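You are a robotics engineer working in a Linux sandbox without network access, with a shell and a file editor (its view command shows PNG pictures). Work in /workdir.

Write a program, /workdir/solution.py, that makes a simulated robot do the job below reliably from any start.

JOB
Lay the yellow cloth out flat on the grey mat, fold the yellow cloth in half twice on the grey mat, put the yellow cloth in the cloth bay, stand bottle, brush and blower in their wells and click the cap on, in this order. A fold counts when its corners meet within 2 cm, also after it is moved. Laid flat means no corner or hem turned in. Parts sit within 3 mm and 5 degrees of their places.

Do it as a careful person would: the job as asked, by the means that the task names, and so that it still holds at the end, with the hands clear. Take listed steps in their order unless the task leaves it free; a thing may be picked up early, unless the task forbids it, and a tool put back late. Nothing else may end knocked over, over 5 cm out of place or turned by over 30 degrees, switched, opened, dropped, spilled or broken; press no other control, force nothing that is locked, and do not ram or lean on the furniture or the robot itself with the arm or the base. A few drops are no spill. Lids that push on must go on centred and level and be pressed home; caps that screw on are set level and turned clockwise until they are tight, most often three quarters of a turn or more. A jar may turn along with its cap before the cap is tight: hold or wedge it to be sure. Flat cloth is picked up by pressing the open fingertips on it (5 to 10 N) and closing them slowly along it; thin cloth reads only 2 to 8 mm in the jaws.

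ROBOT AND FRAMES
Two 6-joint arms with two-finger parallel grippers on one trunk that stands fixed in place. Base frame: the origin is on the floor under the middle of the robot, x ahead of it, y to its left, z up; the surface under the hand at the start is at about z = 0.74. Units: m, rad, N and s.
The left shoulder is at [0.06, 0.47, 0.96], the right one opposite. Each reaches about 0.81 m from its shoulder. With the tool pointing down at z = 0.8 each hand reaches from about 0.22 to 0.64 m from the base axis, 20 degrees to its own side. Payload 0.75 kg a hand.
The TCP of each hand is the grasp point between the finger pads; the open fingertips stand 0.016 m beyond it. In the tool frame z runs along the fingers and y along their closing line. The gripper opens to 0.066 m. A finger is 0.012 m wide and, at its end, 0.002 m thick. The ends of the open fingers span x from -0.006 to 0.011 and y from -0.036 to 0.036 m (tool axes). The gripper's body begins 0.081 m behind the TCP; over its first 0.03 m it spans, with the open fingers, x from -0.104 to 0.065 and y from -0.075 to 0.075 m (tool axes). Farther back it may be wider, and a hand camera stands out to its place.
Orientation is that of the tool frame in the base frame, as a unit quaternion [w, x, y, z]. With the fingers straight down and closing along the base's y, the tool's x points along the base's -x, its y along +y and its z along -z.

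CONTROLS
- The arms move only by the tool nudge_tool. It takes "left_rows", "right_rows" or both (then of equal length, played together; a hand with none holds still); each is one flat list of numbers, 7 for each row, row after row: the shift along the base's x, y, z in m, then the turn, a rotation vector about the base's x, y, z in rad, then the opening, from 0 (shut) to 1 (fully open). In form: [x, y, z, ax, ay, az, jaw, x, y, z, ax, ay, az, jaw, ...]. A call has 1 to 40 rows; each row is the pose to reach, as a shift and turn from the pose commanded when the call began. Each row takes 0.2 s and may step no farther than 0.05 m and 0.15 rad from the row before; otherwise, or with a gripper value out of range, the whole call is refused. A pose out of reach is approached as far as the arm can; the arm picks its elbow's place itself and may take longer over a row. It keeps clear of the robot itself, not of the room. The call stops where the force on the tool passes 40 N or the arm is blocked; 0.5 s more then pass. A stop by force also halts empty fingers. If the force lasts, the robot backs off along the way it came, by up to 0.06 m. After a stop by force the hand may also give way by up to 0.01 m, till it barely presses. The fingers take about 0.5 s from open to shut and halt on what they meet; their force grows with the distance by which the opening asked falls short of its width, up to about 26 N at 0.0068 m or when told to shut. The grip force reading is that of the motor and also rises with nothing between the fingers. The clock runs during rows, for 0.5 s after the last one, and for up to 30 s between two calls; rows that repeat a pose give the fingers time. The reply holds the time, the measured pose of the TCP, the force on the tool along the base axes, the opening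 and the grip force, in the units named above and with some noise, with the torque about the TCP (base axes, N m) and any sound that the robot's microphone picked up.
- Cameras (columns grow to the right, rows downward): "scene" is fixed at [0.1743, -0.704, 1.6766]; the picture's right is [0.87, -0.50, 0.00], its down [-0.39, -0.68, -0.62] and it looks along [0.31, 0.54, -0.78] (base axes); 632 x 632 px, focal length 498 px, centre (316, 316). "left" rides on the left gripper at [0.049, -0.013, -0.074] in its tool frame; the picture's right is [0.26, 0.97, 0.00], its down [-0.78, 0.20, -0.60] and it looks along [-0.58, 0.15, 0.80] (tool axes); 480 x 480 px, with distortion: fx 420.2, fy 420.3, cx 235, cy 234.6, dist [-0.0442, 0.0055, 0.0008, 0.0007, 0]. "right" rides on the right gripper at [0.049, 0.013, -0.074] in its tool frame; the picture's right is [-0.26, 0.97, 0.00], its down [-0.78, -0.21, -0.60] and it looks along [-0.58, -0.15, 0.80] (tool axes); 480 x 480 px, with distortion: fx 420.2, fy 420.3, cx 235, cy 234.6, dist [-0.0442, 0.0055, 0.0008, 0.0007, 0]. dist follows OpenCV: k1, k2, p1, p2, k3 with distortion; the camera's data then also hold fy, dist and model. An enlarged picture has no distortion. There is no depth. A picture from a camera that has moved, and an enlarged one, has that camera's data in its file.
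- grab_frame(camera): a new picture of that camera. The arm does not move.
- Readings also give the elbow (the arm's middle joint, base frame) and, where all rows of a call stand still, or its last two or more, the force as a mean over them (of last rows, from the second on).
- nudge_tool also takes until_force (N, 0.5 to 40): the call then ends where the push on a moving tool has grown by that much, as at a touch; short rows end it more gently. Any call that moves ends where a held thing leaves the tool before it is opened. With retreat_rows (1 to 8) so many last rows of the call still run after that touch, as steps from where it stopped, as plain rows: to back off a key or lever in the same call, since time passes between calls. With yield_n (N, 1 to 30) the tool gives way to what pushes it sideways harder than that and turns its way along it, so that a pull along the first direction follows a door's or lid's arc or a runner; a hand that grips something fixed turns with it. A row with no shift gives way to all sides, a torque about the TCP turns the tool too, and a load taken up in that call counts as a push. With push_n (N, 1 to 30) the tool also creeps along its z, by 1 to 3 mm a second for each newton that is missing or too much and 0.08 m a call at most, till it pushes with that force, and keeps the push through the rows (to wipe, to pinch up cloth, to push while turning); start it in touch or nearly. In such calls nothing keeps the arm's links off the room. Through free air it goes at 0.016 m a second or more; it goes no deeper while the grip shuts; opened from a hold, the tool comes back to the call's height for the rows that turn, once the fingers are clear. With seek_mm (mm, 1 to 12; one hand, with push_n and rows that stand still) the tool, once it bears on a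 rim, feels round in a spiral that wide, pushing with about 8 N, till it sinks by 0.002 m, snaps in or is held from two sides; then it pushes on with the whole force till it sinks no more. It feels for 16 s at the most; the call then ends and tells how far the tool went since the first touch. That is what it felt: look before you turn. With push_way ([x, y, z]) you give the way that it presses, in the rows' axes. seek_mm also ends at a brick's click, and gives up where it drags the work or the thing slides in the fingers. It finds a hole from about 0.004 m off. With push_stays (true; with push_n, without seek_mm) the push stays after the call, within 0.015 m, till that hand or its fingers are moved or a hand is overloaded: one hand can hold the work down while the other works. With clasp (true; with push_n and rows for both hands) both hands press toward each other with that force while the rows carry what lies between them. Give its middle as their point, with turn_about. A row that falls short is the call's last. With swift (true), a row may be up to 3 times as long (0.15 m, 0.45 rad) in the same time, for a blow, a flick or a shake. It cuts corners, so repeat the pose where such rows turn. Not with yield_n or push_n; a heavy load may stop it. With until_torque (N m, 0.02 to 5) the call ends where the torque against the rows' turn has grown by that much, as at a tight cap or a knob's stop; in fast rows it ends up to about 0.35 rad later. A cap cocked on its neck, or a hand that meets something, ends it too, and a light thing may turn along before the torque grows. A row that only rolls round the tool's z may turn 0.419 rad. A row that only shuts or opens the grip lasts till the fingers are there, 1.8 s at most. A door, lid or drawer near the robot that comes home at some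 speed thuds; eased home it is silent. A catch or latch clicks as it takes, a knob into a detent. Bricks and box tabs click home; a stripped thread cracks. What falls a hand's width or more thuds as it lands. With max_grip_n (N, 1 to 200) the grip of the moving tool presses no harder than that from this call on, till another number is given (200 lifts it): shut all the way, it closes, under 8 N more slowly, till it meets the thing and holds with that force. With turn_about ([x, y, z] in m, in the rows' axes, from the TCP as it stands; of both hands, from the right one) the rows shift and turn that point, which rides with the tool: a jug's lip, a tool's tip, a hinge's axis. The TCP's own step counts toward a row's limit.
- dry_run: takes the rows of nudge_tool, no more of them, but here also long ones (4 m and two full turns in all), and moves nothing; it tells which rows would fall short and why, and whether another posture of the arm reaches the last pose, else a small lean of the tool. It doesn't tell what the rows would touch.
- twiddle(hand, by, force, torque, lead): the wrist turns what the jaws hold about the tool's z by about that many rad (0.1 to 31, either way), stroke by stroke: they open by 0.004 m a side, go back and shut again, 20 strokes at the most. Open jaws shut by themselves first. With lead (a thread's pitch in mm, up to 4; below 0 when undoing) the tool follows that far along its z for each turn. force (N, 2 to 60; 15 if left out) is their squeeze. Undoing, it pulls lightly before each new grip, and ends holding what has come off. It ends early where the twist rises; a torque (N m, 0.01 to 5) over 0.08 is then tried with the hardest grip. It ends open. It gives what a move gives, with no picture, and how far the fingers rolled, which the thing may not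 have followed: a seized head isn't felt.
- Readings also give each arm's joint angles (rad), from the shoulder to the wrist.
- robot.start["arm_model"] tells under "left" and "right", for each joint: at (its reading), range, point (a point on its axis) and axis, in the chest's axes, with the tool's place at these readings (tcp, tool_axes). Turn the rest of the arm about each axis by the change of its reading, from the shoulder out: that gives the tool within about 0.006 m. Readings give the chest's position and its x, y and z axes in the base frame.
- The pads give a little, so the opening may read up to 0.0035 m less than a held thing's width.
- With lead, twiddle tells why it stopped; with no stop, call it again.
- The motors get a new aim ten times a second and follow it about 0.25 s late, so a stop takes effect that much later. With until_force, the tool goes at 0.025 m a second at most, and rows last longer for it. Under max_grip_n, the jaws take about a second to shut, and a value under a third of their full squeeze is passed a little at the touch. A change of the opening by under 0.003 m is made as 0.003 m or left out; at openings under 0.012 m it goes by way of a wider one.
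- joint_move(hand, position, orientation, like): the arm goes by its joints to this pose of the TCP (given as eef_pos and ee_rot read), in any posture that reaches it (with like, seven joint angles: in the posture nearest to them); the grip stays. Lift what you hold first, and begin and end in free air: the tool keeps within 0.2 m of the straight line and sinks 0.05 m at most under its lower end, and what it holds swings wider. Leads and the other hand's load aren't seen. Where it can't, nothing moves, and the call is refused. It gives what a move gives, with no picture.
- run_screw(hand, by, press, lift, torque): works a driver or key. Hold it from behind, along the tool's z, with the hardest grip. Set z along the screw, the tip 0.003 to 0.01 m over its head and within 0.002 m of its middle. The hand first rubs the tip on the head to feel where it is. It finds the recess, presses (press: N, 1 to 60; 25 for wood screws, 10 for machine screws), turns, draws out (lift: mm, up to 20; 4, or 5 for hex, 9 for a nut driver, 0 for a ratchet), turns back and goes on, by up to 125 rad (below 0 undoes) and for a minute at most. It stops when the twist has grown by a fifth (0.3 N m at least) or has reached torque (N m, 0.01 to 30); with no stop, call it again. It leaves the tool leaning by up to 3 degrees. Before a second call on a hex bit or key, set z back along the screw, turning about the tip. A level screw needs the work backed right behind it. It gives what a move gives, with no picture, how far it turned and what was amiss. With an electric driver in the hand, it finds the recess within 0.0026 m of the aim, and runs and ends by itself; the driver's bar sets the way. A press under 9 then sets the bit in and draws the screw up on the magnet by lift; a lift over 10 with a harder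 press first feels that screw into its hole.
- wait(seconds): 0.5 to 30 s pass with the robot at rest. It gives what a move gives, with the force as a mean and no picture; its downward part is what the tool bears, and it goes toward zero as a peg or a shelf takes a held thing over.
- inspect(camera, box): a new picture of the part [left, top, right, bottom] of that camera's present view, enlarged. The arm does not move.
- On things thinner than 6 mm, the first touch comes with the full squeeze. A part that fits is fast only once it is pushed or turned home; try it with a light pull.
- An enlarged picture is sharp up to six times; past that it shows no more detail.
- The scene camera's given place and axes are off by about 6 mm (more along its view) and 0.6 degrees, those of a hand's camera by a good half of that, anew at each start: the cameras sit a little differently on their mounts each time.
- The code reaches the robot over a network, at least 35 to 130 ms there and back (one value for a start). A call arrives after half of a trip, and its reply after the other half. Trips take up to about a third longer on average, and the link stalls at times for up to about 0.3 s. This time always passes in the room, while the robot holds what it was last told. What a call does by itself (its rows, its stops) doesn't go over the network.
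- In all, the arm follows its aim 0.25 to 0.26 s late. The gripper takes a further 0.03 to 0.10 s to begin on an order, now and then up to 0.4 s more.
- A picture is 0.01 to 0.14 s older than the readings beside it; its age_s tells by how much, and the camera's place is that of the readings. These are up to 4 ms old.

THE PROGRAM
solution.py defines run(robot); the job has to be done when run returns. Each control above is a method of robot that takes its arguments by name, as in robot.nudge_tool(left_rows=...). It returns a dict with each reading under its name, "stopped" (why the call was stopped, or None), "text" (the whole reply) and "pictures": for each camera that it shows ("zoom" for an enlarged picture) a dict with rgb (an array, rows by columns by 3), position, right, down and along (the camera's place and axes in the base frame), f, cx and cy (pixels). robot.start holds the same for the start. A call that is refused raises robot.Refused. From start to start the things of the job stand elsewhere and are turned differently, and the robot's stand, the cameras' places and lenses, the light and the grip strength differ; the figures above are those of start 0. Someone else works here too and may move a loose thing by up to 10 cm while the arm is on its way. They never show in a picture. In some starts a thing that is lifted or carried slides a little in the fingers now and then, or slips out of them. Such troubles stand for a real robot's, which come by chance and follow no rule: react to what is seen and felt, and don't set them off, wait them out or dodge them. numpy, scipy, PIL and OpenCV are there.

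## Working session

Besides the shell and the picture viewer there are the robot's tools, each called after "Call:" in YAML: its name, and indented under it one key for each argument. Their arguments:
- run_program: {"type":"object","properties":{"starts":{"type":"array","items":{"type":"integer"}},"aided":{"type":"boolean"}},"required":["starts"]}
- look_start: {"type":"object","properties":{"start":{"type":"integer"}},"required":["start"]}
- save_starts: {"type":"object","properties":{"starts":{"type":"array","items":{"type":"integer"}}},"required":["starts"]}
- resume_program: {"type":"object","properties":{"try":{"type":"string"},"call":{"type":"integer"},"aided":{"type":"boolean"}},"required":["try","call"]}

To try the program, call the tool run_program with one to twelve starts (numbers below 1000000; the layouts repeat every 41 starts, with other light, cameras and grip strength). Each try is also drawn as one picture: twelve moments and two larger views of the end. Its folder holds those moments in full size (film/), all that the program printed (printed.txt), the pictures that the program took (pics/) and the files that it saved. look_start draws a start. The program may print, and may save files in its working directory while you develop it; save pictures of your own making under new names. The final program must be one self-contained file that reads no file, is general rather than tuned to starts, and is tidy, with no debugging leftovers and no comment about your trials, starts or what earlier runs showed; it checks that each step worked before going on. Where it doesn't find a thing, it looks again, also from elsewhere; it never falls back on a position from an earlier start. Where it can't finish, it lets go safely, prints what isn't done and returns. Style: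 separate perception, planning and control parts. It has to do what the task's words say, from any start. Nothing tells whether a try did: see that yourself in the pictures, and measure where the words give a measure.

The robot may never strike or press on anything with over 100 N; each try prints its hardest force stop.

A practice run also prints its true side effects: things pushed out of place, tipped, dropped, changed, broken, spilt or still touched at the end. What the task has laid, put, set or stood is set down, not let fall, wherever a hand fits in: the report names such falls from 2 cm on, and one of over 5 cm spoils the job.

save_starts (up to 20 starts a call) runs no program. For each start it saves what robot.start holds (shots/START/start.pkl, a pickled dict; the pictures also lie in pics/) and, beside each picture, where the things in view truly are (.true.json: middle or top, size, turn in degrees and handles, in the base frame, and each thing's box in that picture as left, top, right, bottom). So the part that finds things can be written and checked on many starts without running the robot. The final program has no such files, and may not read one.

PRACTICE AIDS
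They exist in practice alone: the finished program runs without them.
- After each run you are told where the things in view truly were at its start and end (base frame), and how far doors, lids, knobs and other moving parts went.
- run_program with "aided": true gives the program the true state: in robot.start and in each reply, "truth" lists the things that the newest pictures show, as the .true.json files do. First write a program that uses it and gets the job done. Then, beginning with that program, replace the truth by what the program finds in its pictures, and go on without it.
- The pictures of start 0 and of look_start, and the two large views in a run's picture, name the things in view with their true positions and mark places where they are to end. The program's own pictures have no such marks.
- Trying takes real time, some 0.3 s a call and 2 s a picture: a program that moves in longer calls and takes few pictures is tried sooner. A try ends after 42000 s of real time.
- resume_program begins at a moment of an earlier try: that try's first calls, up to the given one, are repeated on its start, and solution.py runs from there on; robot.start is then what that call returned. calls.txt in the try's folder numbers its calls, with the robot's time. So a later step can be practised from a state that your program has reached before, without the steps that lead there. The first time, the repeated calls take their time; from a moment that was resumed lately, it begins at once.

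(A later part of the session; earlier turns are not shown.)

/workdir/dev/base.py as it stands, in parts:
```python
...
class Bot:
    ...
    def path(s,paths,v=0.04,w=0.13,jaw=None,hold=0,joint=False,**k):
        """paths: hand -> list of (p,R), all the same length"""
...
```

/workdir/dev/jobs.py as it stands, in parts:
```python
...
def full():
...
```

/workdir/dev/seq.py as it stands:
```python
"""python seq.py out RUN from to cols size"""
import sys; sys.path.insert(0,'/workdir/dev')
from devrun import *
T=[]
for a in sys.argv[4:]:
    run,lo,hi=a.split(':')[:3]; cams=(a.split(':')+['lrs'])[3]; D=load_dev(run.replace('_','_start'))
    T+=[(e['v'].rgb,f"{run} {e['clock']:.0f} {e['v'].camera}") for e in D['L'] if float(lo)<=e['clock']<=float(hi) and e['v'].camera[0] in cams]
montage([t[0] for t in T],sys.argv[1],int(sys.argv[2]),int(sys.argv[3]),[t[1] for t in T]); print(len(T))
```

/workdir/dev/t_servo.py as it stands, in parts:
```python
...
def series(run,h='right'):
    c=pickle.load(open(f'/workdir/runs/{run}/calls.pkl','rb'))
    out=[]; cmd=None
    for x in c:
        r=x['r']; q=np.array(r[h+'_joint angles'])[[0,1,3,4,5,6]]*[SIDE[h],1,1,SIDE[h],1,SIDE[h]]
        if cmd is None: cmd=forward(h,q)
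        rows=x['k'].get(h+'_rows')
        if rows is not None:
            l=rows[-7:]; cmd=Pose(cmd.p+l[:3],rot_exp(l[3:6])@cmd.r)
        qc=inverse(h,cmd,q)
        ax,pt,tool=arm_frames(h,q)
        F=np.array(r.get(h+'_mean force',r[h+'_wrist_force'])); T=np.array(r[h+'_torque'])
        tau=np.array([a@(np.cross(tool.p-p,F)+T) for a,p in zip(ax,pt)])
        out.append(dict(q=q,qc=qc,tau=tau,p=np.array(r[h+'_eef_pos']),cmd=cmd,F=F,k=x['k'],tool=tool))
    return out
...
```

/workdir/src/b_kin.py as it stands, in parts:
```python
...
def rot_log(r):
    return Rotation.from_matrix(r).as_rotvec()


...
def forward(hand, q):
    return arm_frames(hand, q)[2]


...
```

```bash
cd /workdir; grep -n "SINK\|SEEK\|in hand\|seek\|spiral\|felt" runs/066_start132/log.txt | cut -c1-330 | head -24; awk '$1>=50 && $1<=78' runs/066_start132/trace.txt | sed "s/('l'.*) ('r'/('r'/" | cut -c1-150
```

```text
5:[32 61] in hand case ([0, 0], [0, 0]) [37.6, 1.3, 27.5] err [1.4, -0.8, 0.6] tilt 0 seen 0.6
6:[34 63] in hand case ([0, 0], [0, 0]) [37.7, 1.3, 27.5] err [1.1, -0.4, 1.0] tilt 0 seen 0.0
11:[51 89] in hand case ([0, 0], [0, 0]) [2.5, -0.2, 49.6] err [0.4, -0.8, -0.1] tilt 0 seen 0.6
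12:[53 90] in hand case ([0, 0], [0, 0]) [2.5, 0.1, 50.0] err [-0.4, 0.1, -0.4] tilt 0 seen 0.0
13:[53 90] SINK bottle [2, 3, 0]
14:[58 104] SEEK bottle [6.5, 4.8, 22.4] -> [9.8, 13.1, 21.9] 9s
16:[60 105] in hand case ([0, 0], [0, 0]) [2.1, 0.1, 49.3] err [0.6, 0.2, -1.3] tilt 1 seen 0.8
18:[65 123] SEEK bottle [2.7, 3.2, 21.7] -> [6.6, -2.7, 1.2] 13s
20:[67 123] in hand case ([-2, -1], [2, 1]) [2.2, -0.7, 49.0] err [-1.4, -0.3, -3.3] tilt 8 seen 1.3
26:[82 146] in hand case ([-1, 0], [2, 1]) [4.1, -1.0, 44.7] err [-1.8, 0.8, -0.9] tilt 1 seen 0.6
27:[84 148] in hand case ([-1, 0], [2, 1]) [3.8, -0.9, 44.7] err [-1.1, 0.0, -0.8] tilt 1 seen 0.0
28:[84 148] SINK brush [0, -4, 0]
30:[89 163] SEEK brush [2.6, -3.6, 22.8] -> [0.6, 2.0, -3.6] 11s
32:[91 164] in hand case ([-3, 0], [4, 1]) [4.1, -1.2, 43.6] err [-1.6, -0.9, -3.8] tilt 5 seen 1.5
38:[107 188] in hand case ([-2, 0], [4, 1]) [1.6, 0.9, 46.5] err [-0.5, 0.7, -0.8] tilt 1 seen 1.6
39:[109 190] in hand case ([-3, 0], [4, 1]) [1.3, 0.6, 47.3] err [-1.1, 0.4, -1.9] tilt 1 seen 0.7
40:[109 190] SINK blower [2, -3, 0]
50 88.8 {'right_rows': 15} ('r', [553, -361, 877], [-14, -4, -1], 0.0306) 
52 90.4 {'right_rows': 4} ('r', [553, -359, 838], [-4, -1, 1], 0.0306) 
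54 91.5 {'right_rows': 1} ('r', [555, -357, 834], [-14, -4, 2], 0.0306) 
55 92.5 {'right_rows': 2} ('r', [556, -358, 829], [-12, -3, 1], 0.0306) 
56 93.5 {'right_rows': 2} ('r', [554, -356, 831], [-12, -2, -1], 0.0306) 
57 94.8 {'right_rows': 4} ('r', [558, -356, 824], [5, 2, 16], 0.0308) 
58 104.2 {'right_rows': 2, 'push_n': 6, 'seek_mm': 4, 'push_way': [0, 0, -1]} ('r', [562, -348, 824], [-12, 0, 11], 0.0306) 
59 105.3 {'right_rows': 3} ('r', [554, -362, 829], [16, 4, -5], 0.0306) 
61 106.4 {'right_rows': 1} ('r', [553, -361, 832], [17, 3, -4], 0.0306) 
62 107.4 {'right_rows': 2} ('r', [553, -360, 832], [-1, -1, 2], 0.0306) 
63 108.3 {'right_rows': 2} ('r', [552, -360, 830], [-15, -4, 1], 0.0306) 
64 109.7 {'right_rows': 4} ('r', [555, -357, 823], [0, 1, 11], 0.0306) 
65 122.6 {'right_rows': 2, 'push_n': 6, 'seek_mm': 4, 'push_way': [0, 0, -1]} ('r', [559, -364, 802], [-3, 0, -1], 0.0308) stopped in row 2 (right han
66 123.3 {'right_rows': 1} ('r', [559, -363, 802], [-8, -1, -1], 0.0308) 
68 125.8 {'right_rows': 2, 'max_grip_n': 200} ('r', [559, -363, 802], [-1, 0, 0], 0.0481) 
69 127.7 {'right_rows': 7} ('r', [564, -365, 892], [1, 0, -7], 0.0481) 
70 129.7 {'right_rows': 7} ('r', [482, -358, 889], [13, 3, -2], 0.0661) 
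72 132.5 {'right_rows': 9} ('r', [243, -443, 900], [10, 2, -3], 0.0661) 
74 135.4 {'right_rows': 8} ('r', [267, -464, 862], [0, 2, 6], 0.04) 
76 137.7 {'right_rows': 7} ('r', [266, -465, 797], [1, 2, 5], 0.04) 
77 138.7 {'right_rows': 2} ('r', [265, -465, 792], [-3, 1, 6], 0.04) 
78 140.6 {'right_rows': 1, 'max_grip_n': 14} ('r', [266, -466, 792], [-4, -1, 2], 0.018) 
```

```bash
cd /workdir; grep -h "^\[.*\] \['" runs/066_start*/log.txt | cut -c1-400 | head -20; grep -n "" runs/066_start130/log.txt | sed -n 22,42p | cut -c1-200
```

```text
[124 176] TEXT ['heard: snap'] ['stopped', 'text', 'clock', 'chest position', 'chest axes', 'heard', 'truth', 'pictures']
22:[80 118] gripped case ([-1, 0], [0, 0]) [0.8, -0.4, 43.5] err [0.7, 0.6, -0.1] tilt 0 seen 0.2
23:[81 120] picked blower pitch 0.0 opening 0.0315 5.4 held [1, 0, 44]
24:[83 124] in hand case ([0, 0], [0, 0]) [-0.6, 0.3, 44.2] err [0.9, 1.3, -0.4] tilt 1 seen 1.8
25:[85 125] in hand case ([0, 0], [0, 0]) [-0.7, 0.4, 44.4] err [1.0, 1.1, -1.4] tilt 1 seen 0.0
26:[85 125] SINK blower [0, -3, 0]
27:[90 134] STOP stopped in row 2 (right hand): it sank and bears again, or is held from two sides; the commanded pose is now the measured one
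28:[90 134] SEEK blower [2.6, -0.9, 19.9] -> [3.7, 2.4, 13.3] 4s
29:[90 134] ["right joints allow a turn about the tool's z of: [3.665, -2.269]", 'the right tool went since the first touch: [0.0006, 0.0032, -0.0065]', 'stopped in row 2 (right hand): it sank and bea
30:[92 135] in hand case ([0, -1], [0, 0]) [-0.7, 0.4, 44.4] err [-5.7, -8.0, -0.9] tilt 30 seen 2.4
31:[94 136] in hand case ([0, 0], [0, 0]) [-0.7, 0.4, 44.4] err [-6.5, -8.0, -1.6] tilt 33 seen 0.7
32:[100 142] in hand case ([0, -1], [0, 0]) [-0.7, 0.4, 44.4] err [-12.7, -13.0, 1.1] tilt 50 seen 1.8
33:[102 146] let go blower [133, -54, 758]
34:[104 148] sits blower True true [23.4, 16.2, 3.0] 50
35:[106 151] examined cap [-144, 30] err [0.0, 0.1, -0.3] tilt 0 seen 0.1
36:[108 154] case ([0, -1], [-1, 0])
37:[110 156] examined cap [-144, 30] err [0.0, -0.0, -0.3] tilt 0 seen 0.1
38:[112 159] case ([0, 0], [-1, 0])
39:[114 161] examined cap [-144, 30] err [-0.0, -0.0, -0.3] tilt 0 seen 0.1
40:[116 164] case ([0, -1], [-1, 0])
41:[118 166] examined cap [-144, 30] err [-0.1, 0.4, -0.2] tilt 0 seen 0.1
42:[120 169] case ([0, -1], [-1, 0])
```

```bash
cd /workdir; sed -i 's/np.cross(tool.p-p,F)+T/np.cross(pt[3]-p,F)+T/; s/q=np.array(r\[h+._joint angles.\]).*$/q=read_joints(h,r)/' dev/t_servo.py; cat > /tmp/p.py <<'E'
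import sys; sys.path.insert(0,'/workdir/dev')
from t_servo import *
runs=[84,102,111,119,82,83,40]
W=230; img=np.full((W*4,W*7,3),255,np.uint8)
for c,s in enumerate(runs):
    S=series(f'064_start{s}')[2:]
    e=np.array([x['qc']-x['q'] for x in S])*1e3; t=np.array([x['tau'] for x in S])
    for r,j in enumerate((0,1,2,4)):
        A=np.polyfit(t[:,j],e[:,j],1); res=e[:,j]-np.polyval(A,t[:,j])
        print(s,j,'slope mrad/Nm %.1f  res %.1f  tau range %.2f %.2f  e range %.0f'%(A[0],res.std(),t[:,j].min(),t[:,j].max(),np.ptp(e[:,j])))
E
python /tmp/p.py; python - <<'E'
import sys; sys.path.insert(0,'/workdir/dev')
from t_servo import *
S=series('064_start102'); q0=S[2]['q']
for i,s in enumerate(S[2:],2): print(i,'q',((s['q']-q0)*1e3)[[1,2,4]],'e',((s['qc']-s['q'])*1e3)[[1,2,4]],'tau',s['tau'][[1,2,4]].round(2)*10,'p',(s['p']-[.6,-.47,.9])*1e3)
E
```

```text
84 0 slope mrad/Nm -3.8  res 2.0  tau range -0.37 0.65  e range 9
84 1 slope mrad/Nm -9.4  res 4.7  tau range -2.15 3.41  e range 58
84 2 slope mrad/Nm -6.3  res 7.2  tau range -1.18 1.72  e range 34
84 4 slope mrad/Nm -9.2  res 5.5  tau range -0.30 0.29  e range 23
102 0 slope mrad/Nm -4.0  res 2.0  tau range -0.59 0.83  e range 8
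102 1 slope mrad/Nm -9.5  res 3.6  tau range -2.09 3.69  e range 56
102 2 slope mrad/Nm -5.7  res 6.2  tau range -1.28 1.50  e range 30
102 4 slope mrad/Nm -7.6  res 4.9  tau range -0.26 0.28  e range 20
111 0 slope mrad/Nm -4.1  res 2.1  tau range -0.70 0.62  e range 10
111 1 slope mrad/Nm -10.0  res 5.1  tau range -2.23 3.80  e range 63
111 2 slope mrad/Nm -3.0  res 7.6  tau range -1.28 1.38  e range 30
111 4 slope mrad/Nm -5.8  res 5.3  tau range -0.32 0.35  e range 22
119 0 slope mrad/Nm -3.7  res 2.1  tau range -0.67 0.63  e range 7
119 1 slope mrad/Nm -9.4  res 3.6  tau range -2.10 3.02  e range 52
119 2 slope mrad/Nm -6.5  res 5.4  tau range -1.25 1.73  e range 30
119 4 slope mrad/Nm -15.8  res 5.2  tau range -0.37 0.37  e range 27
82 0 slope mrad/Nm -2.4  res 1.8  tau range -0.72 0.68  e range 8
82 1 slope mrad/Nm -9.4  res 4.3  tau range -2.38 3.58  e range 51
82 2 slope mrad/Nm -5.6  res 5.1  tau range -1.48 1.85  e range 37
82 4 slope mrad/Nm -9.6  res 4.4  tau range -0.28 0.28  e range 25
83 0 slope mrad/Nm -4.2  res 2.5  tau range -0.53 0.44  e range 10
83 1 slope mrad/Nm -9.0  res 4.3  tau range -2.33 3.30  e range 56
83 2 slope mrad/Nm -6.6  res 5.8  tau range -1.57 1.95  e range 38
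83 4 slope mrad/Nm -12.1  res 4.7  tau range -0.33 0.32  e range 23
40 0 slope mrad/Nm -3.6  res 2.2  tau range -0.77 0.79  e range 9
40 1 slope mrad/Nm -8.8  res 3.7  tau range -1.93 3.33  e range 52
40 2 slope mrad/Nm -5.8  res 7.2  tau range -1.39 1.70  e range 42
40 4 slope mrad/Nm -15.2  res 5.4  tau range -0.30 0.31  e range 27
2 q [0. 0. 0.] e [ 11.8 -19.    5.1] tau [-17.9   7.3   2.5] p [ 1.2  0.5 -1.2]
3 q [ 1.9 -3.1  1.2] e [ 14. -20.   7.] tau [-14.5   6.3   0.5] p [ 1.6  1.6 -1.3]
4 q [ 2.2 -2.2  0.1] e [ 17.8 -25.   11.2] tau [-16.7   4.9   2.4] p [ 1.6  1.7 -1.7]
5 q [ 3.5 -0.6 -2.9] e [ 20.5 -30.8  17.3] tau [-15.9   3.3   2.4] p [ 1.7  2.6 -2.9]
6 q [ 14.8 -14.9  10. ] e [ 13.2 -20.6   7.5] tau [-11.6   7.7   0. ] p [ 1.9  4.7 -4.8]
7 q [ 16.9 -15.3   8.3] e [ 15.1 -24.3  12.3] tau [-16.  11.  -2.] p [ 2.2  5.8 -5.8]
8 q [ 21.6 -19.5  11.7] e [ 14.5 -24.3  12. ] tau [-20.   7.  -1.] p [ 2.2  7.8 -7.1]
9 q [ 21.5 -19.4  11.6] e [ 10.5 -20.3   9. ] tau [-14.6   2.1   0.3] p [ 2.2  8.3 -7.1]
10 q [ 21.5 -19.3  11.6] e [  6.5 -16.2   5.9] tau [-15.1   7.9  -2.3] p [ 2.2  7.8 -7.1]
11 q [ 21.3 -15.9   4.5] e [  2.7 -15.4   9.8] tau [ 0.7 -9.5  2.6] p [ 2.8  6.5 -8. ]
12 q [ 20.7 -15.2   4.4] e [ -0.8 -12.1   6.9] tau [ 3.3  2.6 -1.2] p [ 2.7  5.1 -7.9]
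13 q [ 22.8 -18.    7.2] e [-6.9 -5.1  0.9] tau [ 5.  -9.1  2.2] p [ 2.7  3.  -8.2]
14 q [ 21.  -14.2   5.1] e [-9.2 -4.8 -0.1] tau [ 5.5 -8.8  2.2] p [ 2.3  1.4 -8.4]
15 q [ 21.7 -14.4   4.7] e [-14.   -0.4  -2.8] tau [ 7.9 -6.7  0.8] p [ 2.4 -0.5 -8.7]
16 q [20.4 -1.6 -4.9] e [-16.7  -9.2   3.7] tau [15.3 -9.3  2.8] p [  1.2  -2.  -11.8]
17 q [22.4 -2.5 -5.9] e [-14.6 -12.4   7.9] tau [17.8 -7.6  2.6] p [  1.5  -2.2 -12.6]
18 q [ 19.7   2.4 -10.2] e [ -7.9 -21.4  15.2] tau [11.1  3.3 -0.7] p [  1.3  -1.9 -12.6]
19 q [20.1  1.4 -9.5] e [ -4.2 -24.6  17.7] tau [ 5.6 -1.7  0.8] p [  1.4  -1.8 -12.5]
20 q [ 21.3 -11.3   6. ] e [ -1.4 -15.9   5.3] tau [-8.2  9.8 -2.3] p [ 1.4  0.3 -9.4]
21 q [ 21.1 -11.9   6.7] e [  2.9 -19.5   7.6] tau [-6.6  4.3  2.1] p [ 1.4  2.6 -9.1]
22 q [ 22.  -13.6   5.5] e [  6.  -21.9  12. ] tau [-9.9  4.7 -1. ] p [ 2.   4.1 -9.1]
23 q [ 22.4 -14.7   6.2] e [  5.6 -20.9  11.3] tau [-7.1  5.7 -0.7] p [ 2.1  4.3 -9. ]
24 q [-12.4 -25.8  46.2] e [-34.7 -15.5   9.4] tau [28.4  9.  -2.2] p [-1.2  2.2 13.2]
25 q [-14.2   4.3  11.9] e [  9.3 -17.9   8.4] tau [ -8.  -11.7   1.8] p [-1.4  0.7  5.2]
26 q [-14.   -2.2   6.1] e [ 14.4 -30.2  11.5] tau [-15.1   9.2   2.2] p [1.3 0.5 7. ]
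27 q [-10.1  -0.7  12.9] e [ 16.2 -16.   14.7] tau [-20.9 -10.   -2.6] p [-0.6 -1.2  4.5]
28 q [-6.8  1.  11.8] e [ 14.2 -16.9   3.3] tau [-16.6   4.9   0.9] p [-1.   1.   2.2]
29 q [  4.2  14.  -24.2] e [11.1 -5.6  0.6] tau [-15.6 -12.1   2.2] p [ 2.3  0.8 -7.6]
30 q [  3.7  20.6 -30.3] e [ 11.6 -12.2   6.8] tau [-13.2 -10.1   2.5] p [ 1.9  0.7 -9.3]
31 q [ -9.7 -25.3  43. ] e [-35.5 -17.2   8.1] tau [29.6 15.  -2.2] p [-0.8 -1.  11.6]
32 q [-13.3  -9.8  15.1] e [-32.4  -4.9   3. ] tau [30.3 -7.7  2.2] p [ 1.3 -0.9  8.9]
33 q [-10.1  -5.5  11.6] e [ 6.4 -0.9  1.3] tau [-15.3  -0.9  -1.2] p [0.8 1.2 5.9]
34 q [-9.   5.5  7.4] e [ 6.8 -6.   2.9] tau [-11.5 -11.3   2.5] p [-1.1  0.5  2. ]
35 q [-7.8 -9.7 19.5] e [  6.7 -11.    0.9] tau [-14.7  11.8  -2.3] p [0.1 0.  5.9]
36 q [ -2.2  24.7 -28.4] e [10.8 -1.6 -2.3] tau [-19.2 -12.8   1.8] p [ 0.9 -0.1 -7.3]
37 q [ -2.3  26.5 -30.2] e [10.9 -3.4 -0.6] tau [-16.3 -10.5   2.6] p [ 0.8 -0.1 -7.8]
38 q [-16.1 -60.7  84.8] e [-36.  -14.5   7.6] tau [36.9 14.6 -2.1] p [-0.8  0.2 25.6]
39 q [-22.1 -51.5  69.6] e [-32.3  -5.    1.8] tau [35.5 -4.3  2.2] p [ 0.4 -0.5 26.1]
40 q [-21.5 -39.9  55.4] e [ 9.3 -4.3  2.5] tau [-10.7  -8.4   2.6] p [ 0.6 -0.4 22.3]
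41 q [-19.7 -20.1  37.7] e [ 14.8 -12.1   7.4] tau [-16.6 -10.7   2.6] p [-0.5  0.5 15.4]
42 q [ -7.7 -19.3  33. ] e [ 9.8 -7.1 -1. ] tau [-15.3  -5.7   2.1] p [-0.3 -0.1  8.7]
43 q [-6.7 -3.3 10. ] e [-32.3  -3.9  -0. ] tau [27.  -5.1  0.8] p [ 0.4 -0.9  3.4]
44 q [-7.9 13.1 -9.2] e [-15.6 -11.2   9.2] tau [15.8 -8.1  1.1] p [ 0.3  1.1 -0.8]
45 q [ -7.3  15.  -11.7] e [ 13.5 -10.2   5.3] tau [-17.2 -11.7   1.6] p [ 0.3 -0.2 -1.7]
46 q [ -2.2  28.7 -28.5] e [ 18.2 -13.8   6.8] tau [-17.9 -10.5   2.7] p [-0.1  0.4 -8.5]
```

```bash
cd /workdir; cat > /tmp/p.py <<'E'
import sys; sys.path.insert(0,'/workdir/dev')
from t_servo import *
np.set_printoptions(precision=1,suppress=True,linewidth=220)
runs=[84,102,111,119,82,83,40]
for c,s in enumerate(runs):
    S=series(f'064_start{s}')[2:]
    e=np.array([x['qc']-x['q'] for x in S])*1e3; t=np.array([x['tau'] for x in S])
    A=np.c_[t[:,[1,2,4]],np.ones(len(t))]; y=e[:,[1,2,4]].sum(1); k=np.linalg.lstsq(A,y,rcond=None)[0]
    print(s,k,'res',(y-A@k).std().round(1))
    K=np.array([-5,-10,-5,-10,-12,-10.])
    R=[]
    for x,ee,tt in zip(S,e,t):
        aim=x['q']+K*tt*1e-3; a=forward('right',aim); R.append(np.r_[a.p-x['cmd'].p,rot_log(a.r@x['cmd'].r.T)]*1e3)
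    R=np.array(R); R-=R.mean(0); print('   std',R.std(0))
    if c<2:
        for j in (0,1,2,4): print('   ',np.round(R[:,j]).astype(int))
E
python /tmp/p.py
```

```text
84 [ -8.2  -5.4  -4.9 -14.3] res 3.8
   std [0.8 1.1 2.1 2.7 5.1 3.3]
    [-1 -1 -1 -1  0 -1 -1  0  0  0  1  1  0  1  1  0  0  0 -1  0 -2 -1  1  0  0 -1  1  0  0  1  2  0 -1  0  0  0  2  2  1  0  0 -1 -1  1  0]
    [ 2  1  0 -1 -2 -1 -1  0  1  1  0  0  2  1  0  0 -2 -1 -2 -2 -2 -1  0  1  1  2  1 -1 -1 -1 -1  1  2 -1  0 -1  2 -1  1  0  1  0  1  1 -1]
    [-1 -3 -2 -1  1  1 -4 -2  0 -3  5  1 -1  2  3 -2  0  2 -1  1 -2  0  1  0 -2 -5  2 -1  0  2  4  2 -3  2  0  0  1  2  2 -1  0 -1 -2  0  2]
    [ 4  5  7  1 -7 -6 11  6 -5  4 -9  1 -1 -4 -9  3  0 -8  0 -3  0 -3  0  0  4 12 -3  6  4 -4 -8 -5  6 -3  3  3 -2  0 -4  3  0 -3  7  2 -5]
102 [-8.4 -4.4 -2.4 -9.8] res 3.3
   std [0.8 1.  1.9 3.3 4.4 3.8]
    [ 0  0  0 -1  0  0 -1 -1 -1  0  1  0  0  1  0  1  0  0 -1  0 -1  0  1 -1 -1 -1 -1  0  0  1  1  1  0  0 -1  0  2  2  1  0  0  1  1 -1 -1]
    [ 0  1  0 -1  0 -1 -2 -1  1  2  2  1  1 -1  0  0 -1 -1 -1 -1 -1 -1  0  1  1 -1 -2  1  0  1  1 -1  0 -1  0  0  0  1  0  0  1  0  0  1 -1]
    [-2  0  0  0  2  0 -3 -2 -3  2  4  2  1  1  1  3  1 -1 -3 -2 -2  0 -1 -1 -2 -3  0  0  0  0  2  0  0  0 -1  0  4  5  2 -1  0  1  1 -1  0]
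    [  4   0  -2  -5  -2   0   6   5   8  -6  -7  -2   1   2  -1  -8  -7  -4   9   1   3  -1   1   2   3   5   3   3  -1   0  -4   1   1   5   7   2  -8 -10  -5  -1   4   1  -5   3  -1]
111 [-9.  -3.2 -0.9 -7.5] res 3.9
   std [0.9 1.3 2.1 2.9 4.5 3.9]
119 [ -8.3  -3.2  -5.5 -12.5] res 3.7
   std [0.7 1.2 1.8 2.5 4.7 3.4]
82 [ -8.5  -3.2   6.5 -12.2] res 4.1
   std [0.8 1.2 2.3 3.1 5.5 3.5]
83 [-8.2 -4.9 -6.  -7.9] res 4.1
   std [0.8 1.4 1.9 3.  5.  3. ]
40 [ -8.1  -5.8  -8.7 -12.8] res 3.1
   std [0.9 1.2 1.5 3.1 4.1 3.8]
```

```bash
cd /workdir; cat src/e_parts.py
```

```text
# ======================================================================================================
# Perception: the parts
# ======================================================================================================
# Colours as their mean and spread, relative to the mat's grey.
PART_COLOURS = {"white": ((-0.03, -0.01, 0.62), (0.07, 0.05, 0.3)), "teal": ((-0.7, 0.17, 0.15), (0.18, 0.07, 0.6)),
                "red": ((0.95, -0.12, -0.6), (0.22, 0.09, 0.5)), "steel": ((-0.05, -0.05, 0.2), (0.17, 0.09, 0.6)),
                "bristle": ((0.08, -0.05, -0.4), (0.06, 0.05, 0.4)), "black": ((0.01, 0.0, -0.75), (0.05, 0.05, 0.45)),
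                "orange": ((0.62, -0.82, -0.05), (0.12, 0.22, 0.4))}
BACKDROPS = {"table": ((-0.17, 0.13, 0.3), (0.05, 0.045, 0.3)), "board": ((-0.31, -0.13, -0.1), (0.06, 0.05, 0.4)),
             "mat": ((0.0, 0.0, 0.0), (0.03, 0.03, 0.2)), "case": ((-0.12, 0.22, -0.35), (0.06, 0.06, 0.45)),
             "cloth": ((0.17, -0.95, 0.55), (0.1, 0.3, 0.4)), "floor": ((0.42, -0.14, 0.0), (0.14, 0.1, 0.4))}
KEY_COLOURS = {"bottle": ("teal", 0.048), "brush": ("red", 0.024), "blower": ("orange", 0.077), "cap": ("teal", 0.014)}  # with heights
LEAST_MATCH = {"bottle": 0.42, "brush": 0.3, "blower": 0.3, "cap": 0.35}
# How freely a part's pose may change in a fit: shifts along its own axes, and turns about them.
STANDING_PLAY = np.array([0.02, 0.02, 0.0007, 0.008, 0.008, 1e-4])
LYING_PLAY = np.array([0.001, 0.02, 0.02, 0.4, 0.015, 1e-4])
GRIPPED_PLAY = np.array([0.003, 0.001, 0.0002, 0.006, 0.006, 1e-4])
CARRIED_PLAY = np.array([0.0003, 0.0005, 0.0006, 0.006, 0.02, 1e-4])
SEATED_PLAY = np.array([0.0007, 0.0007, 0.008, 0.025, 0.025, 1e-4])


def support_height(case, point, radius):
    """The height of what bears a thing of this radius at this point."""
    local = at_height(case.inv()(point), 0.0)[None]
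    levels = ((BLOCK_BOX, CASE_TOP, 0.0), (CASE_BOX, BAY_FLOOR, 0.0), (BOARD_BOX, BOARD_TOP, 0.6 * radius))
    return next((top for box, top, overhang in levels if box_distance(local, box, top)[0] < overhang), TABLE)


class Part:
    """A part with its pose: the origin is the middle of its foot, and z runs to its top."""

    def __init__(self, name, pose):
        self.name, self.pose, self.axis = name, pose, pose.r[:, 2]
        self.heights, self.radii, self.colours = (np.array(column) for column in zip(*PROFILES[name]))
        self.length, self.radius = self.heights[-1], self.radii.max()
        self.middle = pose([0, 0, self.length / 2])
        self.upright, self.lying = self.axis[2] > 0.9, abs(self.axis[2]) < 0.5
        self.bottom = (pose.p[2] + self.heights * self.axis[2] - self.radii * norm(self.axis[:2]))[:3].min()

    @staticmethod
    def resting(name, case, point, yaw=None):
        """Standing with its foot at a point, or lying with its middle there and its top to the bearing `yaw`."""
        part = Part(name, Pose(point, np.eye(3)))
        floor = support_height(case, point, part.radius)
        if yaw is None:
            return Part(name, Pose(at_height(point, floor), np.eye(3)))
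        turn = rot_z(yaw) @ rot_y(np.pi / 2)
        return Part(name, Pose(at_height(point, floor + part.radii[1]) - part.length / 2 * turn[:, 2], turn))

    def reversed(self):
        return Part(self.name, self.pose @ Pose([0, 0, self.length], np.diag([1.0, -1, -1])))

    def distance(self, points):
        local = self.pose.inv()(points)
        beyond = np.column_stack([norm(local[:, :2]) - self.radius, np.abs(local[:, 2] - self.length / 2) - self.length / 2])
        return norm(np.maximum(beyond, 0)) + np.minimum(beyond.max(1), 0)

    def hull(self):
        """Points on its surface, in its own frame."""
        heights = np.linspace(0.002, self.length, 2 + int(self.length / 0.02))
        return np.vstack([circle(0, 0, np.interp(height, self.heights, self.radii), height, 8) for height in heights])

    def rings(self, count=24):
        return np.array([circle(0, 0, radius, height, count) for height, radius in zip(self.heights, self.radii)])

    def draw(self, view, corner, shape, scale=1.0):
        """An image of the index of the band that is seen, else -1, from the pixel `corner` on; and the order of drawing."""
        pixels = ((view.project(self.pose(self.rings())) - corner) * scale).astype(np.float32)
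        order = np.argsort(-np.abs((self.heights[1:] + self.heights[:-1]) / 2 - self.pose.inv()(view.pose.p)[2]))
        image = np.zeros(shape, np.uint8)
        for band in order:
            fill(image, cv2.convexHull(pixels[band:band + 2].reshape(-1, 2))[:, 0], int(band) + 1)
        return image.astype(int) - 1, order

    def edges(self, view):
        """Its visible edges: points and directions in its own frame, and the colours on their two sides."""
        eye, rings, lines = self.pose.inv()(view.pose.p), self.rings(40), []
        for k, ring in enumerate(rings):
            lines.append((ring, np.roll(ring, -1, 0) - np.roll(ring, 1, 0), k - 1, k))
        for k, (rise, widening) in enumerate(zip(np.diff(self.heights), np.diff(self.radii))):
            cosine = (self.radii[k] + widening / rise * (eye[2] - self.heights[k])) / norm(eye[:2])
            for side in (1, -1) if rise > 0.004 and abs(cosine) < 1 else ():
                out = heading(bearing(eye) + side * np.arccos(cosine))
                ends = self.radii[k:k + 2, None] * out + self.heights[k:k + 2, None] * UP
                limb = np.linspace(*ends, int(rise / 0.0015) + 2)[1:-1]
                lines.append((limb, np.tile(ends[1] - ends[0], (len(limb), 1)), k, k))
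        points, tangents = (np.vstack([line[column] for line in lines]) for column in (0, 1))
        owners = np.vstack([np.tile(line[2:], (len(line[0]), 1)) for line in lines])
        pixels, normals = view.edge_normals(self.pose(points), tangents @ self.pose.r.T)
        inside = view.shows(self.pose(points), 4)
        bands, order = self.draw(view, np.zeros(2), view.size[::-1])
        sides = np.column_stack([bands[tuple(np.round(pixels[inside] + s * 1.6 * normals[inside]).astype(int).T[::-1])] for s in (-1, 1)])
        front = sides[np.arange(len(sides)), np.append(np.argsort(order), -1)[sides].argmax(1)]
        colours = self.colours[sides]
        seen = (owners[inside] == front[:, None]).any(1) & (colours[:, 0] != colours[:, 1])
        return points[inside][seen], tangents[inside][seen], colours[seen]


def mat_grey(views, calibration):
    """By camera: the colour that the mat has in its pictures."""
    ground = calibration.mat(ground_grid([-0.15, -0.15], (11, 11), 0.03, TABLE))
    samples = {}
    for view in views:
        colours, clear = top_view(view, ground, calibration.arm)
        samples.setdefault(view.camera, []).extend(colours[clear & (np.abs(colours[..., :2]).max(-1) < 0.2)])
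    return {camera: np.median(found, 0) if len(found) > 10 else np.array([0, 0, 4.7]) for camera, found in samples.items()}


def light_excess(colours):
    """How much lighter than usual the table and the board are around each pixel."""
    small, sums = colours[::8, ::8], 0.0
    for mean, spread in (BACKDROPS["table"], BACKDROPS["board"]):
        weight = np.exp(-0.5 * (((small - mean) / spread)[..., :2] ** 2).sum(-1))
        sums = sums + cv2.GaussianBlur(np.dstack([weight * (small[..., 2] - mean[2]), weight]), (0, 0), 8)
    return cv2.resize(sums[..., 0] / (sums[..., 1] + 0.05), colours.shape[1::-1])


class Sight:
    """A picture as the chance of each part's colour at each pixel. `clear`: where nothing known is in front."""

    def __init__(self, view, calibration, others=()):
        self.view = view
        self.colours = view.colours() - calibration.grey[view.camera].astype(np.float32)
        self.colours[..., 2] -= np.maximum(light_excess(self.colours), 0)
        fits = {name: np.exp(-0.5 * (((self.colours - np.float32(mean)) / np.float32(spread)) ** 2).sum(-1))
                for name, (mean, spread) in {**PART_COLOURS, **BACKDROPS}.items()}
        backdrop = sum(fits[name] for name in BACKDROPS) + 0.02
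        self.chance = {name: fits[name] / (fits[name] + backdrop) for name in PART_COLOURS}
        self.chance["orange"][(view.rgb[..., 0] > 245) & (self.colours[..., 1] < -0.15)] = 0.8  # burnt out by the light
        self.bare = (fits["table"] + fits["board"]) / backdrop
        self.clear = ~robot_mask(view, calibration.arm)
        for part in others:
            self.hide(part)

    def hide(self, part):
        if self.view.shows(part.middle, -150):
            covered = part.draw(self.view, np.zeros(2), self.clear.shape)[0] >= 0
            self.clear &= cv2.dilate(covered.astype(np.uint8), np.ones((5, 5), np.uint8)) == 0

    def blobs(self, colour):
        """The middles of the largest patches of a colour."""
        mask = cv2.morphologyEx(((self.chance[colour] > 0.6) & self.clear).astype(np.uint8), cv2.MORPH_CLOSE, np.ones((5, 5), np.uint8))
        _, _, stats, middles = cv2.connectedComponentsWithStats(mask)
        return [middles[k] for k in 1 + np.argsort(-stats[1:, cv2.CC_STAT_AREA])[:4] if stats[k, cv2.CC_STAT_AREA] > 12]

    def match(self, part, colours=None):
        """How well the picture shows the part there, up to 1, and how much its word counts."""
        view = self.view
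        if not view.shows(part.middle, -20):
            return 0.0, 0.0
        step = 0.0015 * view.focal[0] / norm(part.middle - view.pose.p)  # pixels between samples
        outline = view.project(part.pose(part.hull()))
        corner = outline.min(0) - 5 * step
        shape = np.minimum((outline.max(0) - corner) / step + 6, 150).astype(int)[::-1]
        bands = part.draw(view, corner, shape, 1 / step)[0]
        pixels = corner + step * np.stack(np.indices(shape)[::-1], -1)
        clear = sample(self.clear.astype(np.uint8), pixels, 0) > 0
        around = (cv2.dilate((bands >= 0).astype(np.uint8), np.ones((7, 7), np.uint8)) > 0) & (bands < 0) & clear
        scores, weights = [], []
        for colour in colours or set(part.colours[:-1]):
            own = np.isin(bands, np.flatnonzero(part.colours == colour)) & clear
            if own.any():
                chance = sample(self.chance[colour], pixels, 0)
                spill = chance[around].sum() / max(own.sum(), around.sum() / 2) if colour == KEY_COLOURS[part.name][0] else 0
                scores.append(chance[own].mean() - min(spill, 1))
                weights.append(np.sqrt(own.sum()))
        if not scores:
            return 0.0, 0.0
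        return np.average(scores, weights=weights), clear[bands >= 0].mean() * min(step / 2, 1.5)


def match(sights, part):
    scores, weights = np.transpose([sight.match(part) for sight in sights])
    return scores @ weights / (weights.sum() + 0.15)


def climb(sights, part, moves):
    """Try moves (shift, turn about the middle) in the part's own frame, in ever smaller steps, while it matches better."""
    best, middle = match(sights, part), Pose([0, 0, part.length / 2], np.eye(3))
    for size in (1.0, 0.5, 0.25):
        for _ in range(4):
            before = best
            for move in np.vstack([moves, -np.array(moves)]) * size:
                moved = Part(part.name, part.pose @ middle @ Pose(move[:3], rot_exp(move[3:])) @ middle.inv())
                best, part = max((best, part), (match(sights, moved), moved), key=lambda option: option[0])
            if best == before:
                break
    return best, part


def fit_edges(sights, part, play, pivot=0.0):
    """Fit the part's edges to those in the pictures, within the given play about a height on its axis; or None."""
    start, errors = part.pose.shifted(pivot * part.axis), np.zeros(6)

    def placed(by):
        return start @ Pose(by[:3], rot_exp(by[3:])) @ Pose(-pivot * UP, np.eye(3))
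    for reach in (0.003, 0.0015, 0.0008):
        part, found = Part(part.name, placed(errors)), []
        for sight in sights:
            view = sight.view
            points, tangents, colours = part.edges(view)
            if len(points) < 8:
                continue
            pixels, normals = view.edge_normals(part.pose(points), tangents @ part.pose.r.T)
            size = view.focal[0] / norm(part.middle - view.pose.p)
            offsets = np.arange(-max(reach * size, 1.5) - 3, max(reach * size, 1.5) + 3.1, 0.5)
            lines = pixels[:, None] + offsets[:, None] * normals[:, None]
            level = sum(sample(sight.chance[colour], lines, 0) * ((colours[:, 1:] == colour) * 1.0 - (colours[:, :1] == colour))
                        for colour in set(part.colours[:-1]))
            rise = ndimage.correlate1d(level, np.r_[[-1] * 6, 0, [1] * 6] / 6)[:, 6:-6]
            best = rise.argmax(1)
            pixels = view.sharpen(pixels + offsets[6:-6][best][:, None] * normals, normals)
            good = (rise.max(1) > 0.3) & (sample(sight.clear.astype(np.uint8), lines, 0).min(1) > 0)
            found.append((view, points[good], view.sharpen(pixels, normals)[good], normals[good], size))
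        if sum(len(entry[1]) for entry in found) < 15:
            return None
        for _ in range(4):
            residuals, slopes = numeric_jacobian(lambda by: np.concatenate([
                ((view.project(placed(errors + by)(points)) - pixels) * normals).sum(1) / (0.6 + size * reach / 5)
                for view, points, pixels, normals, size in found]), 6)
            trust = 0.2 / (1 + residuals ** 2)
            errors -= np.linalg.solve(slopes.T @ (trust[:, None] * slopes) + np.diag(play ** -2.0),
                                      slopes.T @ (trust * residuals) + errors / play ** 2)
    return Part(part.name, placed(errors))


def locate_part(name, sights, room, expected=None):
    """The part as it stands or lies somewhere on the table; None if the pictures do not show it."""
    case, (colour, height) = room.case, KEY_COLOURS[name]
    lying = Part.resting(name, case, case.p, 0.0)
    options = [] if expected is None else [expected]
    for sight in sights:
        for pixel in sight.blobs(colour):
            guesses = [Part.resting(name, case, sight.view.on_plane(pixel, BOARD_TOP + height))]
            point = sight.view.on_plane(pixel, TABLE + lying.radius)
            guesses += [Part.resting(name, case, point + (lying.length / 2 - height) * heading(yaw), yaw)
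                        for yaw in np.arange(0, np.pi if name == "cap" else 2 * np.pi, np.pi / 8)]
            guesses = [part for part in guesses if room.on_table(part.middle)]
            options += [part for part in guesses[:1] if part.upright] + sorted(guesses[1:], key=lambda part: -sight.match(part)[0])[:1]
    options = sorted(((match(sights, part), part) for part in options), key=lambda option: -option[0])
    finalists = [part for lies in (False, True) for part in islice((part for score, part in options if score > 0.1 and part.lying == lies), 1)]
    shift, turn = 0.006 * np.eye(6)[:3], 0.2 * np.eye(6)[3]
    results = [climb(sights, part, [shift[1], shift[2], turn] if part.lying else shift[:2]) for part in finalists]
    score, part = max(results, key=lambda option: option[0], default=(0, None))
    if score < LEAST_MATCH[name]:
        return None
    if part.lying or part.upright:
        rests = Part.resting(name, case, *((part.middle, bearing(part.axis)) if part.lying else (part.pose.p,)))
        part = max(part, rests, key=lambda option: match(sights, option) + 0.02 * (option is rests))
    return fit_edges(sights, part, LYING_PLAY if part.lying else STANDING_PLAY) or part


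def follow_part(sights, part):
    """A resting part, measured anew; None if it is not within a few millimetres of where it was."""
    shift, turn = 0.004 * np.eye(6)[:3], 0.1 * np.eye(6)[3]
    score, moved = climb(sights, part, [shift[1], shift[2], turn] if part.lying else shift[:2])
    if score < LEAST_MATCH[part.name] - 0.05 or norm(moved.middle - part.middle) > 0.012:
        return None
    return fit_edges(sights, moved, LYING_PLAY if part.lying else STANDING_PLAY) or moved


def held_part(sight, part, tool, lifted):
    """A part in the fingers, measured anew. Once it is lifted, it may have slid along its axis and turned between the pads."""
    sight.clear[:] = True
    turn = np.column_stack([np.cross(tool.r[:, 1], part.axis), tool.r[:, 1], part.axis])
    options = [(sight.match(slid, set(part.colours[:-1]) - {"black"})[0] - 0.05 * (abs(slide) > 0.001), slid)
               for slide in (np.r_[-0.044:-0.003:0.002, 0, 0.004:0.013:0.002] if lifted else [0])
               for slid in [Part(part.name, Pose(part.pose.p + slide * part.axis, turn))]]
    score, best = max(options, key=lambda option: option[0])
    play = CARRIED_PLAY if lifted else GRIPPED_PLAY
    if lifted and abs(part.axis @ UP) < 0.9:
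        return part
    return (fit_edges([sight], best, play, best.pose.inv()(tool.p)[2]) if score > 0.25 else None) or part


def follow_case(sight, case, reach=0.004):
    """The case is loose: its frame as the edges of its block and wells now show it; None if they are not there."""
    view, colours, errors = sight.view, sight.view.colours(), np.zeros(3)
    size = view.focal[0] / norm(case([0.128, 0, CASE_TOP]) - view.pose.p)
    play = np.array([reach, reach, 4 * reach])

    def placed(by):
        return case @ Pose([0.128 + by[0], by[1], 0], rot_z(by[2])) @ Pose([-0.128, 0, 0], np.eye(3))
    for pixels_off in np.maximum(reach * size * np.array([1, 0.6, 0.3, 0]), 2):
        points, tangents, expected, weights, _ = fixture_edges(view, view.pose, {"case": placed(errors)}, 2.5)
        pixels, normals = view.edge_normals(points, tangents)
        pixels, found = find_steps(colours, pixels, normals, expected, pixels_off)
        shown = (weights == 1) & (sample(sight.clear.astype(np.uint8), pixels, 0) > 0)
        found &= shown
        if found.sum() < max(15, 0.3 * shown.sum()):
            return None
        local, pixels, normals = placed(errors).inv()(points[found]), view.sharpen(pixels, normals)[found], normals[found]
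        for _ in range(3):
            residuals, slopes = numeric_jacobian(lambda by: ((view.project(placed(errors + by)(local)) - pixels) * normals).sum(1), 3)
            trust = 0.3 / (max(0.6, pixels_off / 5) ** 2 + residuals ** 2)
            errors -= np.linalg.solve(slopes.T @ (trust[:, None] * slopes) + np.diag(play ** -2.0),
                                      slopes.T @ (trust * residuals) + errors / play ** 2)
    return placed(errors)


def locate_case(sight, case):
    """The case's frame wherever around `case` the picture shows the light block in its dark rim; or None."""
    cell, corner = 0.003, np.array([-0.07, -0.3])
    pixels = sight.view.project(case(ground_grid(corner, (130, 200), cell, CASE_TOP)))
    red, blue, light = sample(sight.colours, pixels).transpose(2, 0, 1)
    block = ((np.hypot(red, blue) < 0.1) & (light > 0)) - 0.3
    block *= sample(sight.clear.astype(np.uint8), pixels, 0)
    local, best = ground_grid(-cell * np.array([33, 42]), (67, 85), cell, CASE_TOP), (0.3, None)
    for yaw in np.radians(np.arange(-36, 37, 3)):
        points = (local @ rot_z(yaw) + [0.128, 0, 0]).reshape(-1, 3)
        off_block = box_distance(points, BLOCK_BOX, 1.0)
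        in_well = np.min([norm(points[:, :2] - [x, y]) - radius for x, y, radius in WELLS.values()], 0) < 0
        pattern = np.where(in_well, -1.0, np.where(off_block <= 0, 1.0, -1.0 * (off_block < 0.012))).reshape(local.shape[:2])
        scores = cv2.matchTemplate(block.astype(np.float32), pattern.astype(np.float32), cv2.TM_CCORR) / (pattern > 0).sum()
        if scores.max() > best[0]:
            middle = corner + cell * (np.array(np.unravel_index(scores.argmax(), scores.shape)) + [33, 42])
            best = (scores.max(), case @ Pose(at_height(middle, 0.0), rot_z(yaw)) @ Pose([-0.128, 0, 0], np.eye(3)))
    return best[1] and follow_case(sight, best[1], 0.008)


def is_bare(sights, points):
    """Whether the pictures show nothing but table or board at these points, as far as they show them."""
    for sight in sights:
        pixels = sight.view.project(points)
        seen = sight.view.shows(points, 2) & (sample(sight.clear.astype(np.uint8), pixels, 0) > 0)
        points = points[~(seen & (sample(sight.bare, pixels, 0) > 0.25))]
    return len(points) < 3


def end_darkness(sights, cap):
    """For the cap's foot and its top: how much darker than its side that end looks, or NaN if it is not seen."""
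    sums, weights = np.zeros(2), np.zeros(2)
    for sight, end in product(sights, (0, 1)):
        view, height = sight.view, end * cap.length
        eye = cap.pose.inv()(view.pose.p) - height * UP
        side = [cap.radius * heading(bearing(eye) + angle) + z * UP for angle in (-0.7, 0, 0.7) for z in (0.008, 0.014, 0.02)]
        pixels = view.project(cap.pose(np.vstack([circle(0, 0, 0.004, height, 8), side])))
        facing = unit(eye)[2] * (1 if end else -1)
        if facing > 0.25 and view.shows(cap.middle, 20) and sample(sight.clear.astype(np.uint8), pixels, 0).all():
            light, weight = sample(sight.colours, pixels)[:, 2], (facing / norm(eye)) ** 2
            sums[end] += weight * (np.median(light[8:]) - np.median(light[:8]))
            weights[end] += weight
    return sums / np.where(weights > 0.4, weights, np.nan)


def right_way_round(sights, cap, case):
    """The cap with its open end as its foot. An end that is not seen counts as half dark."""
    foot, top = end_darkness(sights, cap)
    if not cap.lying:
        hollow = np.nanmax([foot, top, 0.0]) > 0.5
        return cap.reversed() if hollow == cap.upright else cap
    inward = 0.1 * np.sign(cap.axis @ (cap.middle - case.p))
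    return cap if np.nan_to_num(foot, nan=0.75) + inward > np.nan_to_num(top, nan=0.75) else cap.reversed()
```

```bash
cd /workdir/dev; python seq.py /tmp/a.png 4 420 066_130:84:105:r 066_102:100:118:r 2>&1 | tail -3; grep -n "" ../runs/066_start102/log.txt | tail -12 | cut -c1-220
```

```text
8
31:[97 158] picked blower pitch 0.0 opening 0.0325 4.3 held [1, 1, 44]
32:[99 161] in hand case ([-2, 0], [2, 0]) [0.1, 1.0, 44.5] err [1.0, -0.4, -1.0] tilt 1 seen 1.2
33:[101 162] in hand case ([-2, 0], [2, 0]) [-0.0, 0.8, 52.0] err [0.8, -1.1, -8.1] tilt 1 seen 0.0
34:[101 162] SINK blower [-1, -3, 0]
35:[106 174] STOP stopped in row 2 (right hand): it sank and bears again, or is held from two sides; the commanded pose is now the measured one
36:[106 174] SEEK blower [-0.1, -3.9, 19.8] -> [1.7, -4.6, -16.7] 7s
37:[106 174] ["right joints allow a turn about the tool's z of: [2.269, -3.665]", 'the right tool went since the first touch: [0.0005, -0.0001, -0.0076]', 'stopped in row 2 (right hand): it sank and bears again, or is he
38:[108 176] in hand case ([-2, 0], [2, 0]) [0.4, 0.8, 40.3] err [-1.0, 0.8, -4.9] tilt 2 seen 1.9
39:[110 177] in hand case ([-2, 0], [2, 0]) [0.5, 1.0, 40.5] err [-0.4, 0.6, -5.2] tilt 4 seen 0.3
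40:[116 183] in hand case ([-2, 0], [2, 0]) [-0.2, 1.0, 40.9] err [-0.2, 0.3, -5.3] tilt 3 seen 1.1
41:[118 191] let go blower [128, -59, 750]
42:[118 191] TIME UP parts
```

View /tmp/a.png

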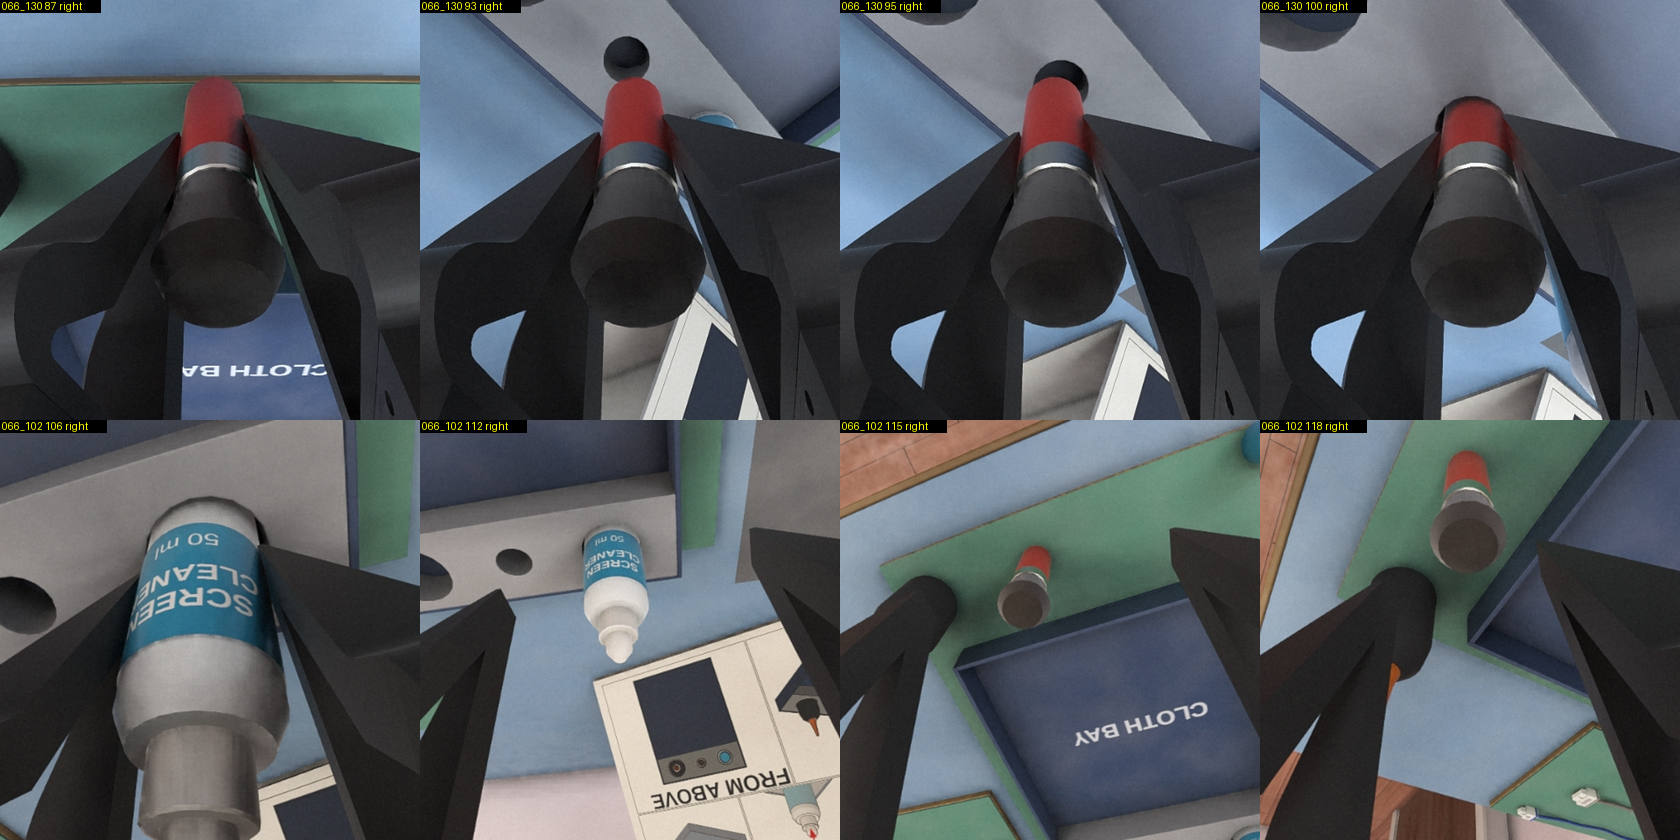

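```bash
cd /workdir/dev; python seq.py /tmp/a.png 6 330 066_130:123:150:r 066_102:160:191:r 2>&1 | tail -3; awk '$1>=99' ../runs/066_start102/trace.txt | sed "s/('l'.*) ('r'/('r'/" | cut -c1-150
```

```text
11
100 162.5 {'right_rows': 4} ('r', [601, -526, 833], [-11, 2, 1], 0.0325) 
102 163.7 {'right_rows': 1} ('r', [600, -531, 831], [10, 0, -5], 0.0325) 
103 164.7 {'right_rows': 2} ('r', [600, -530, 833], [17, -2, -2], 0.0325) 
104 165.6 {'right_rows': 2} ('r', [600, -530, 833], [1, 0, -1], 0.0325) 
105 167.0 {'right_rows': 4} ('r', [601, -531, 824], [2, 0, 2], 0.0325) 
106 174.4 {'right_rows': 2, 'push_n': 6, 'seek_mm': 4, 'push_way': [0, 0, -1]} ('r', [602, -531, 788], [9, 0, 2], 0.0325) stopped in row 2 (right hand
107 175.6 {'right_rows': 3} ('r', [607, -531, 814], [12, -1, -5], 0.0325) 
109 177.2 {'right_rows': 3} ('r', [600, -531, 829], [1, -2, -6], 0.0319) 
111 178.5 {'right_rows': 1} ('r', [604, -528, 830], [-12, 0, 0], 0.0319) 
112 179.5 {'right_rows': 2} ('r', [599, -526, 820], [5, 0, 2], 0.0319) 
113 180.5 {'right_rows': 2} ('r', [602, -529, 822], [-7, 1, 2], 0.0319) 
114 181.9 {'right_rows': 4} ('r', [601, -527, 810], [-14, 0, 2], 0.0319) 
115 183.2 {'right_rows': 4} ('r', [601, -527, 791], [-2, 0, 3], 0.0319) 
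117 189.5 {'right_rows': 2, 'max_grip_n': 200} ('r', [602, -529, 790], [-1, -1, 7], 0.0426) 
118 191.4 {'right_rows': 7} ('r', [600, -526, 870], [1, 0, -5], 0.0557) 
```

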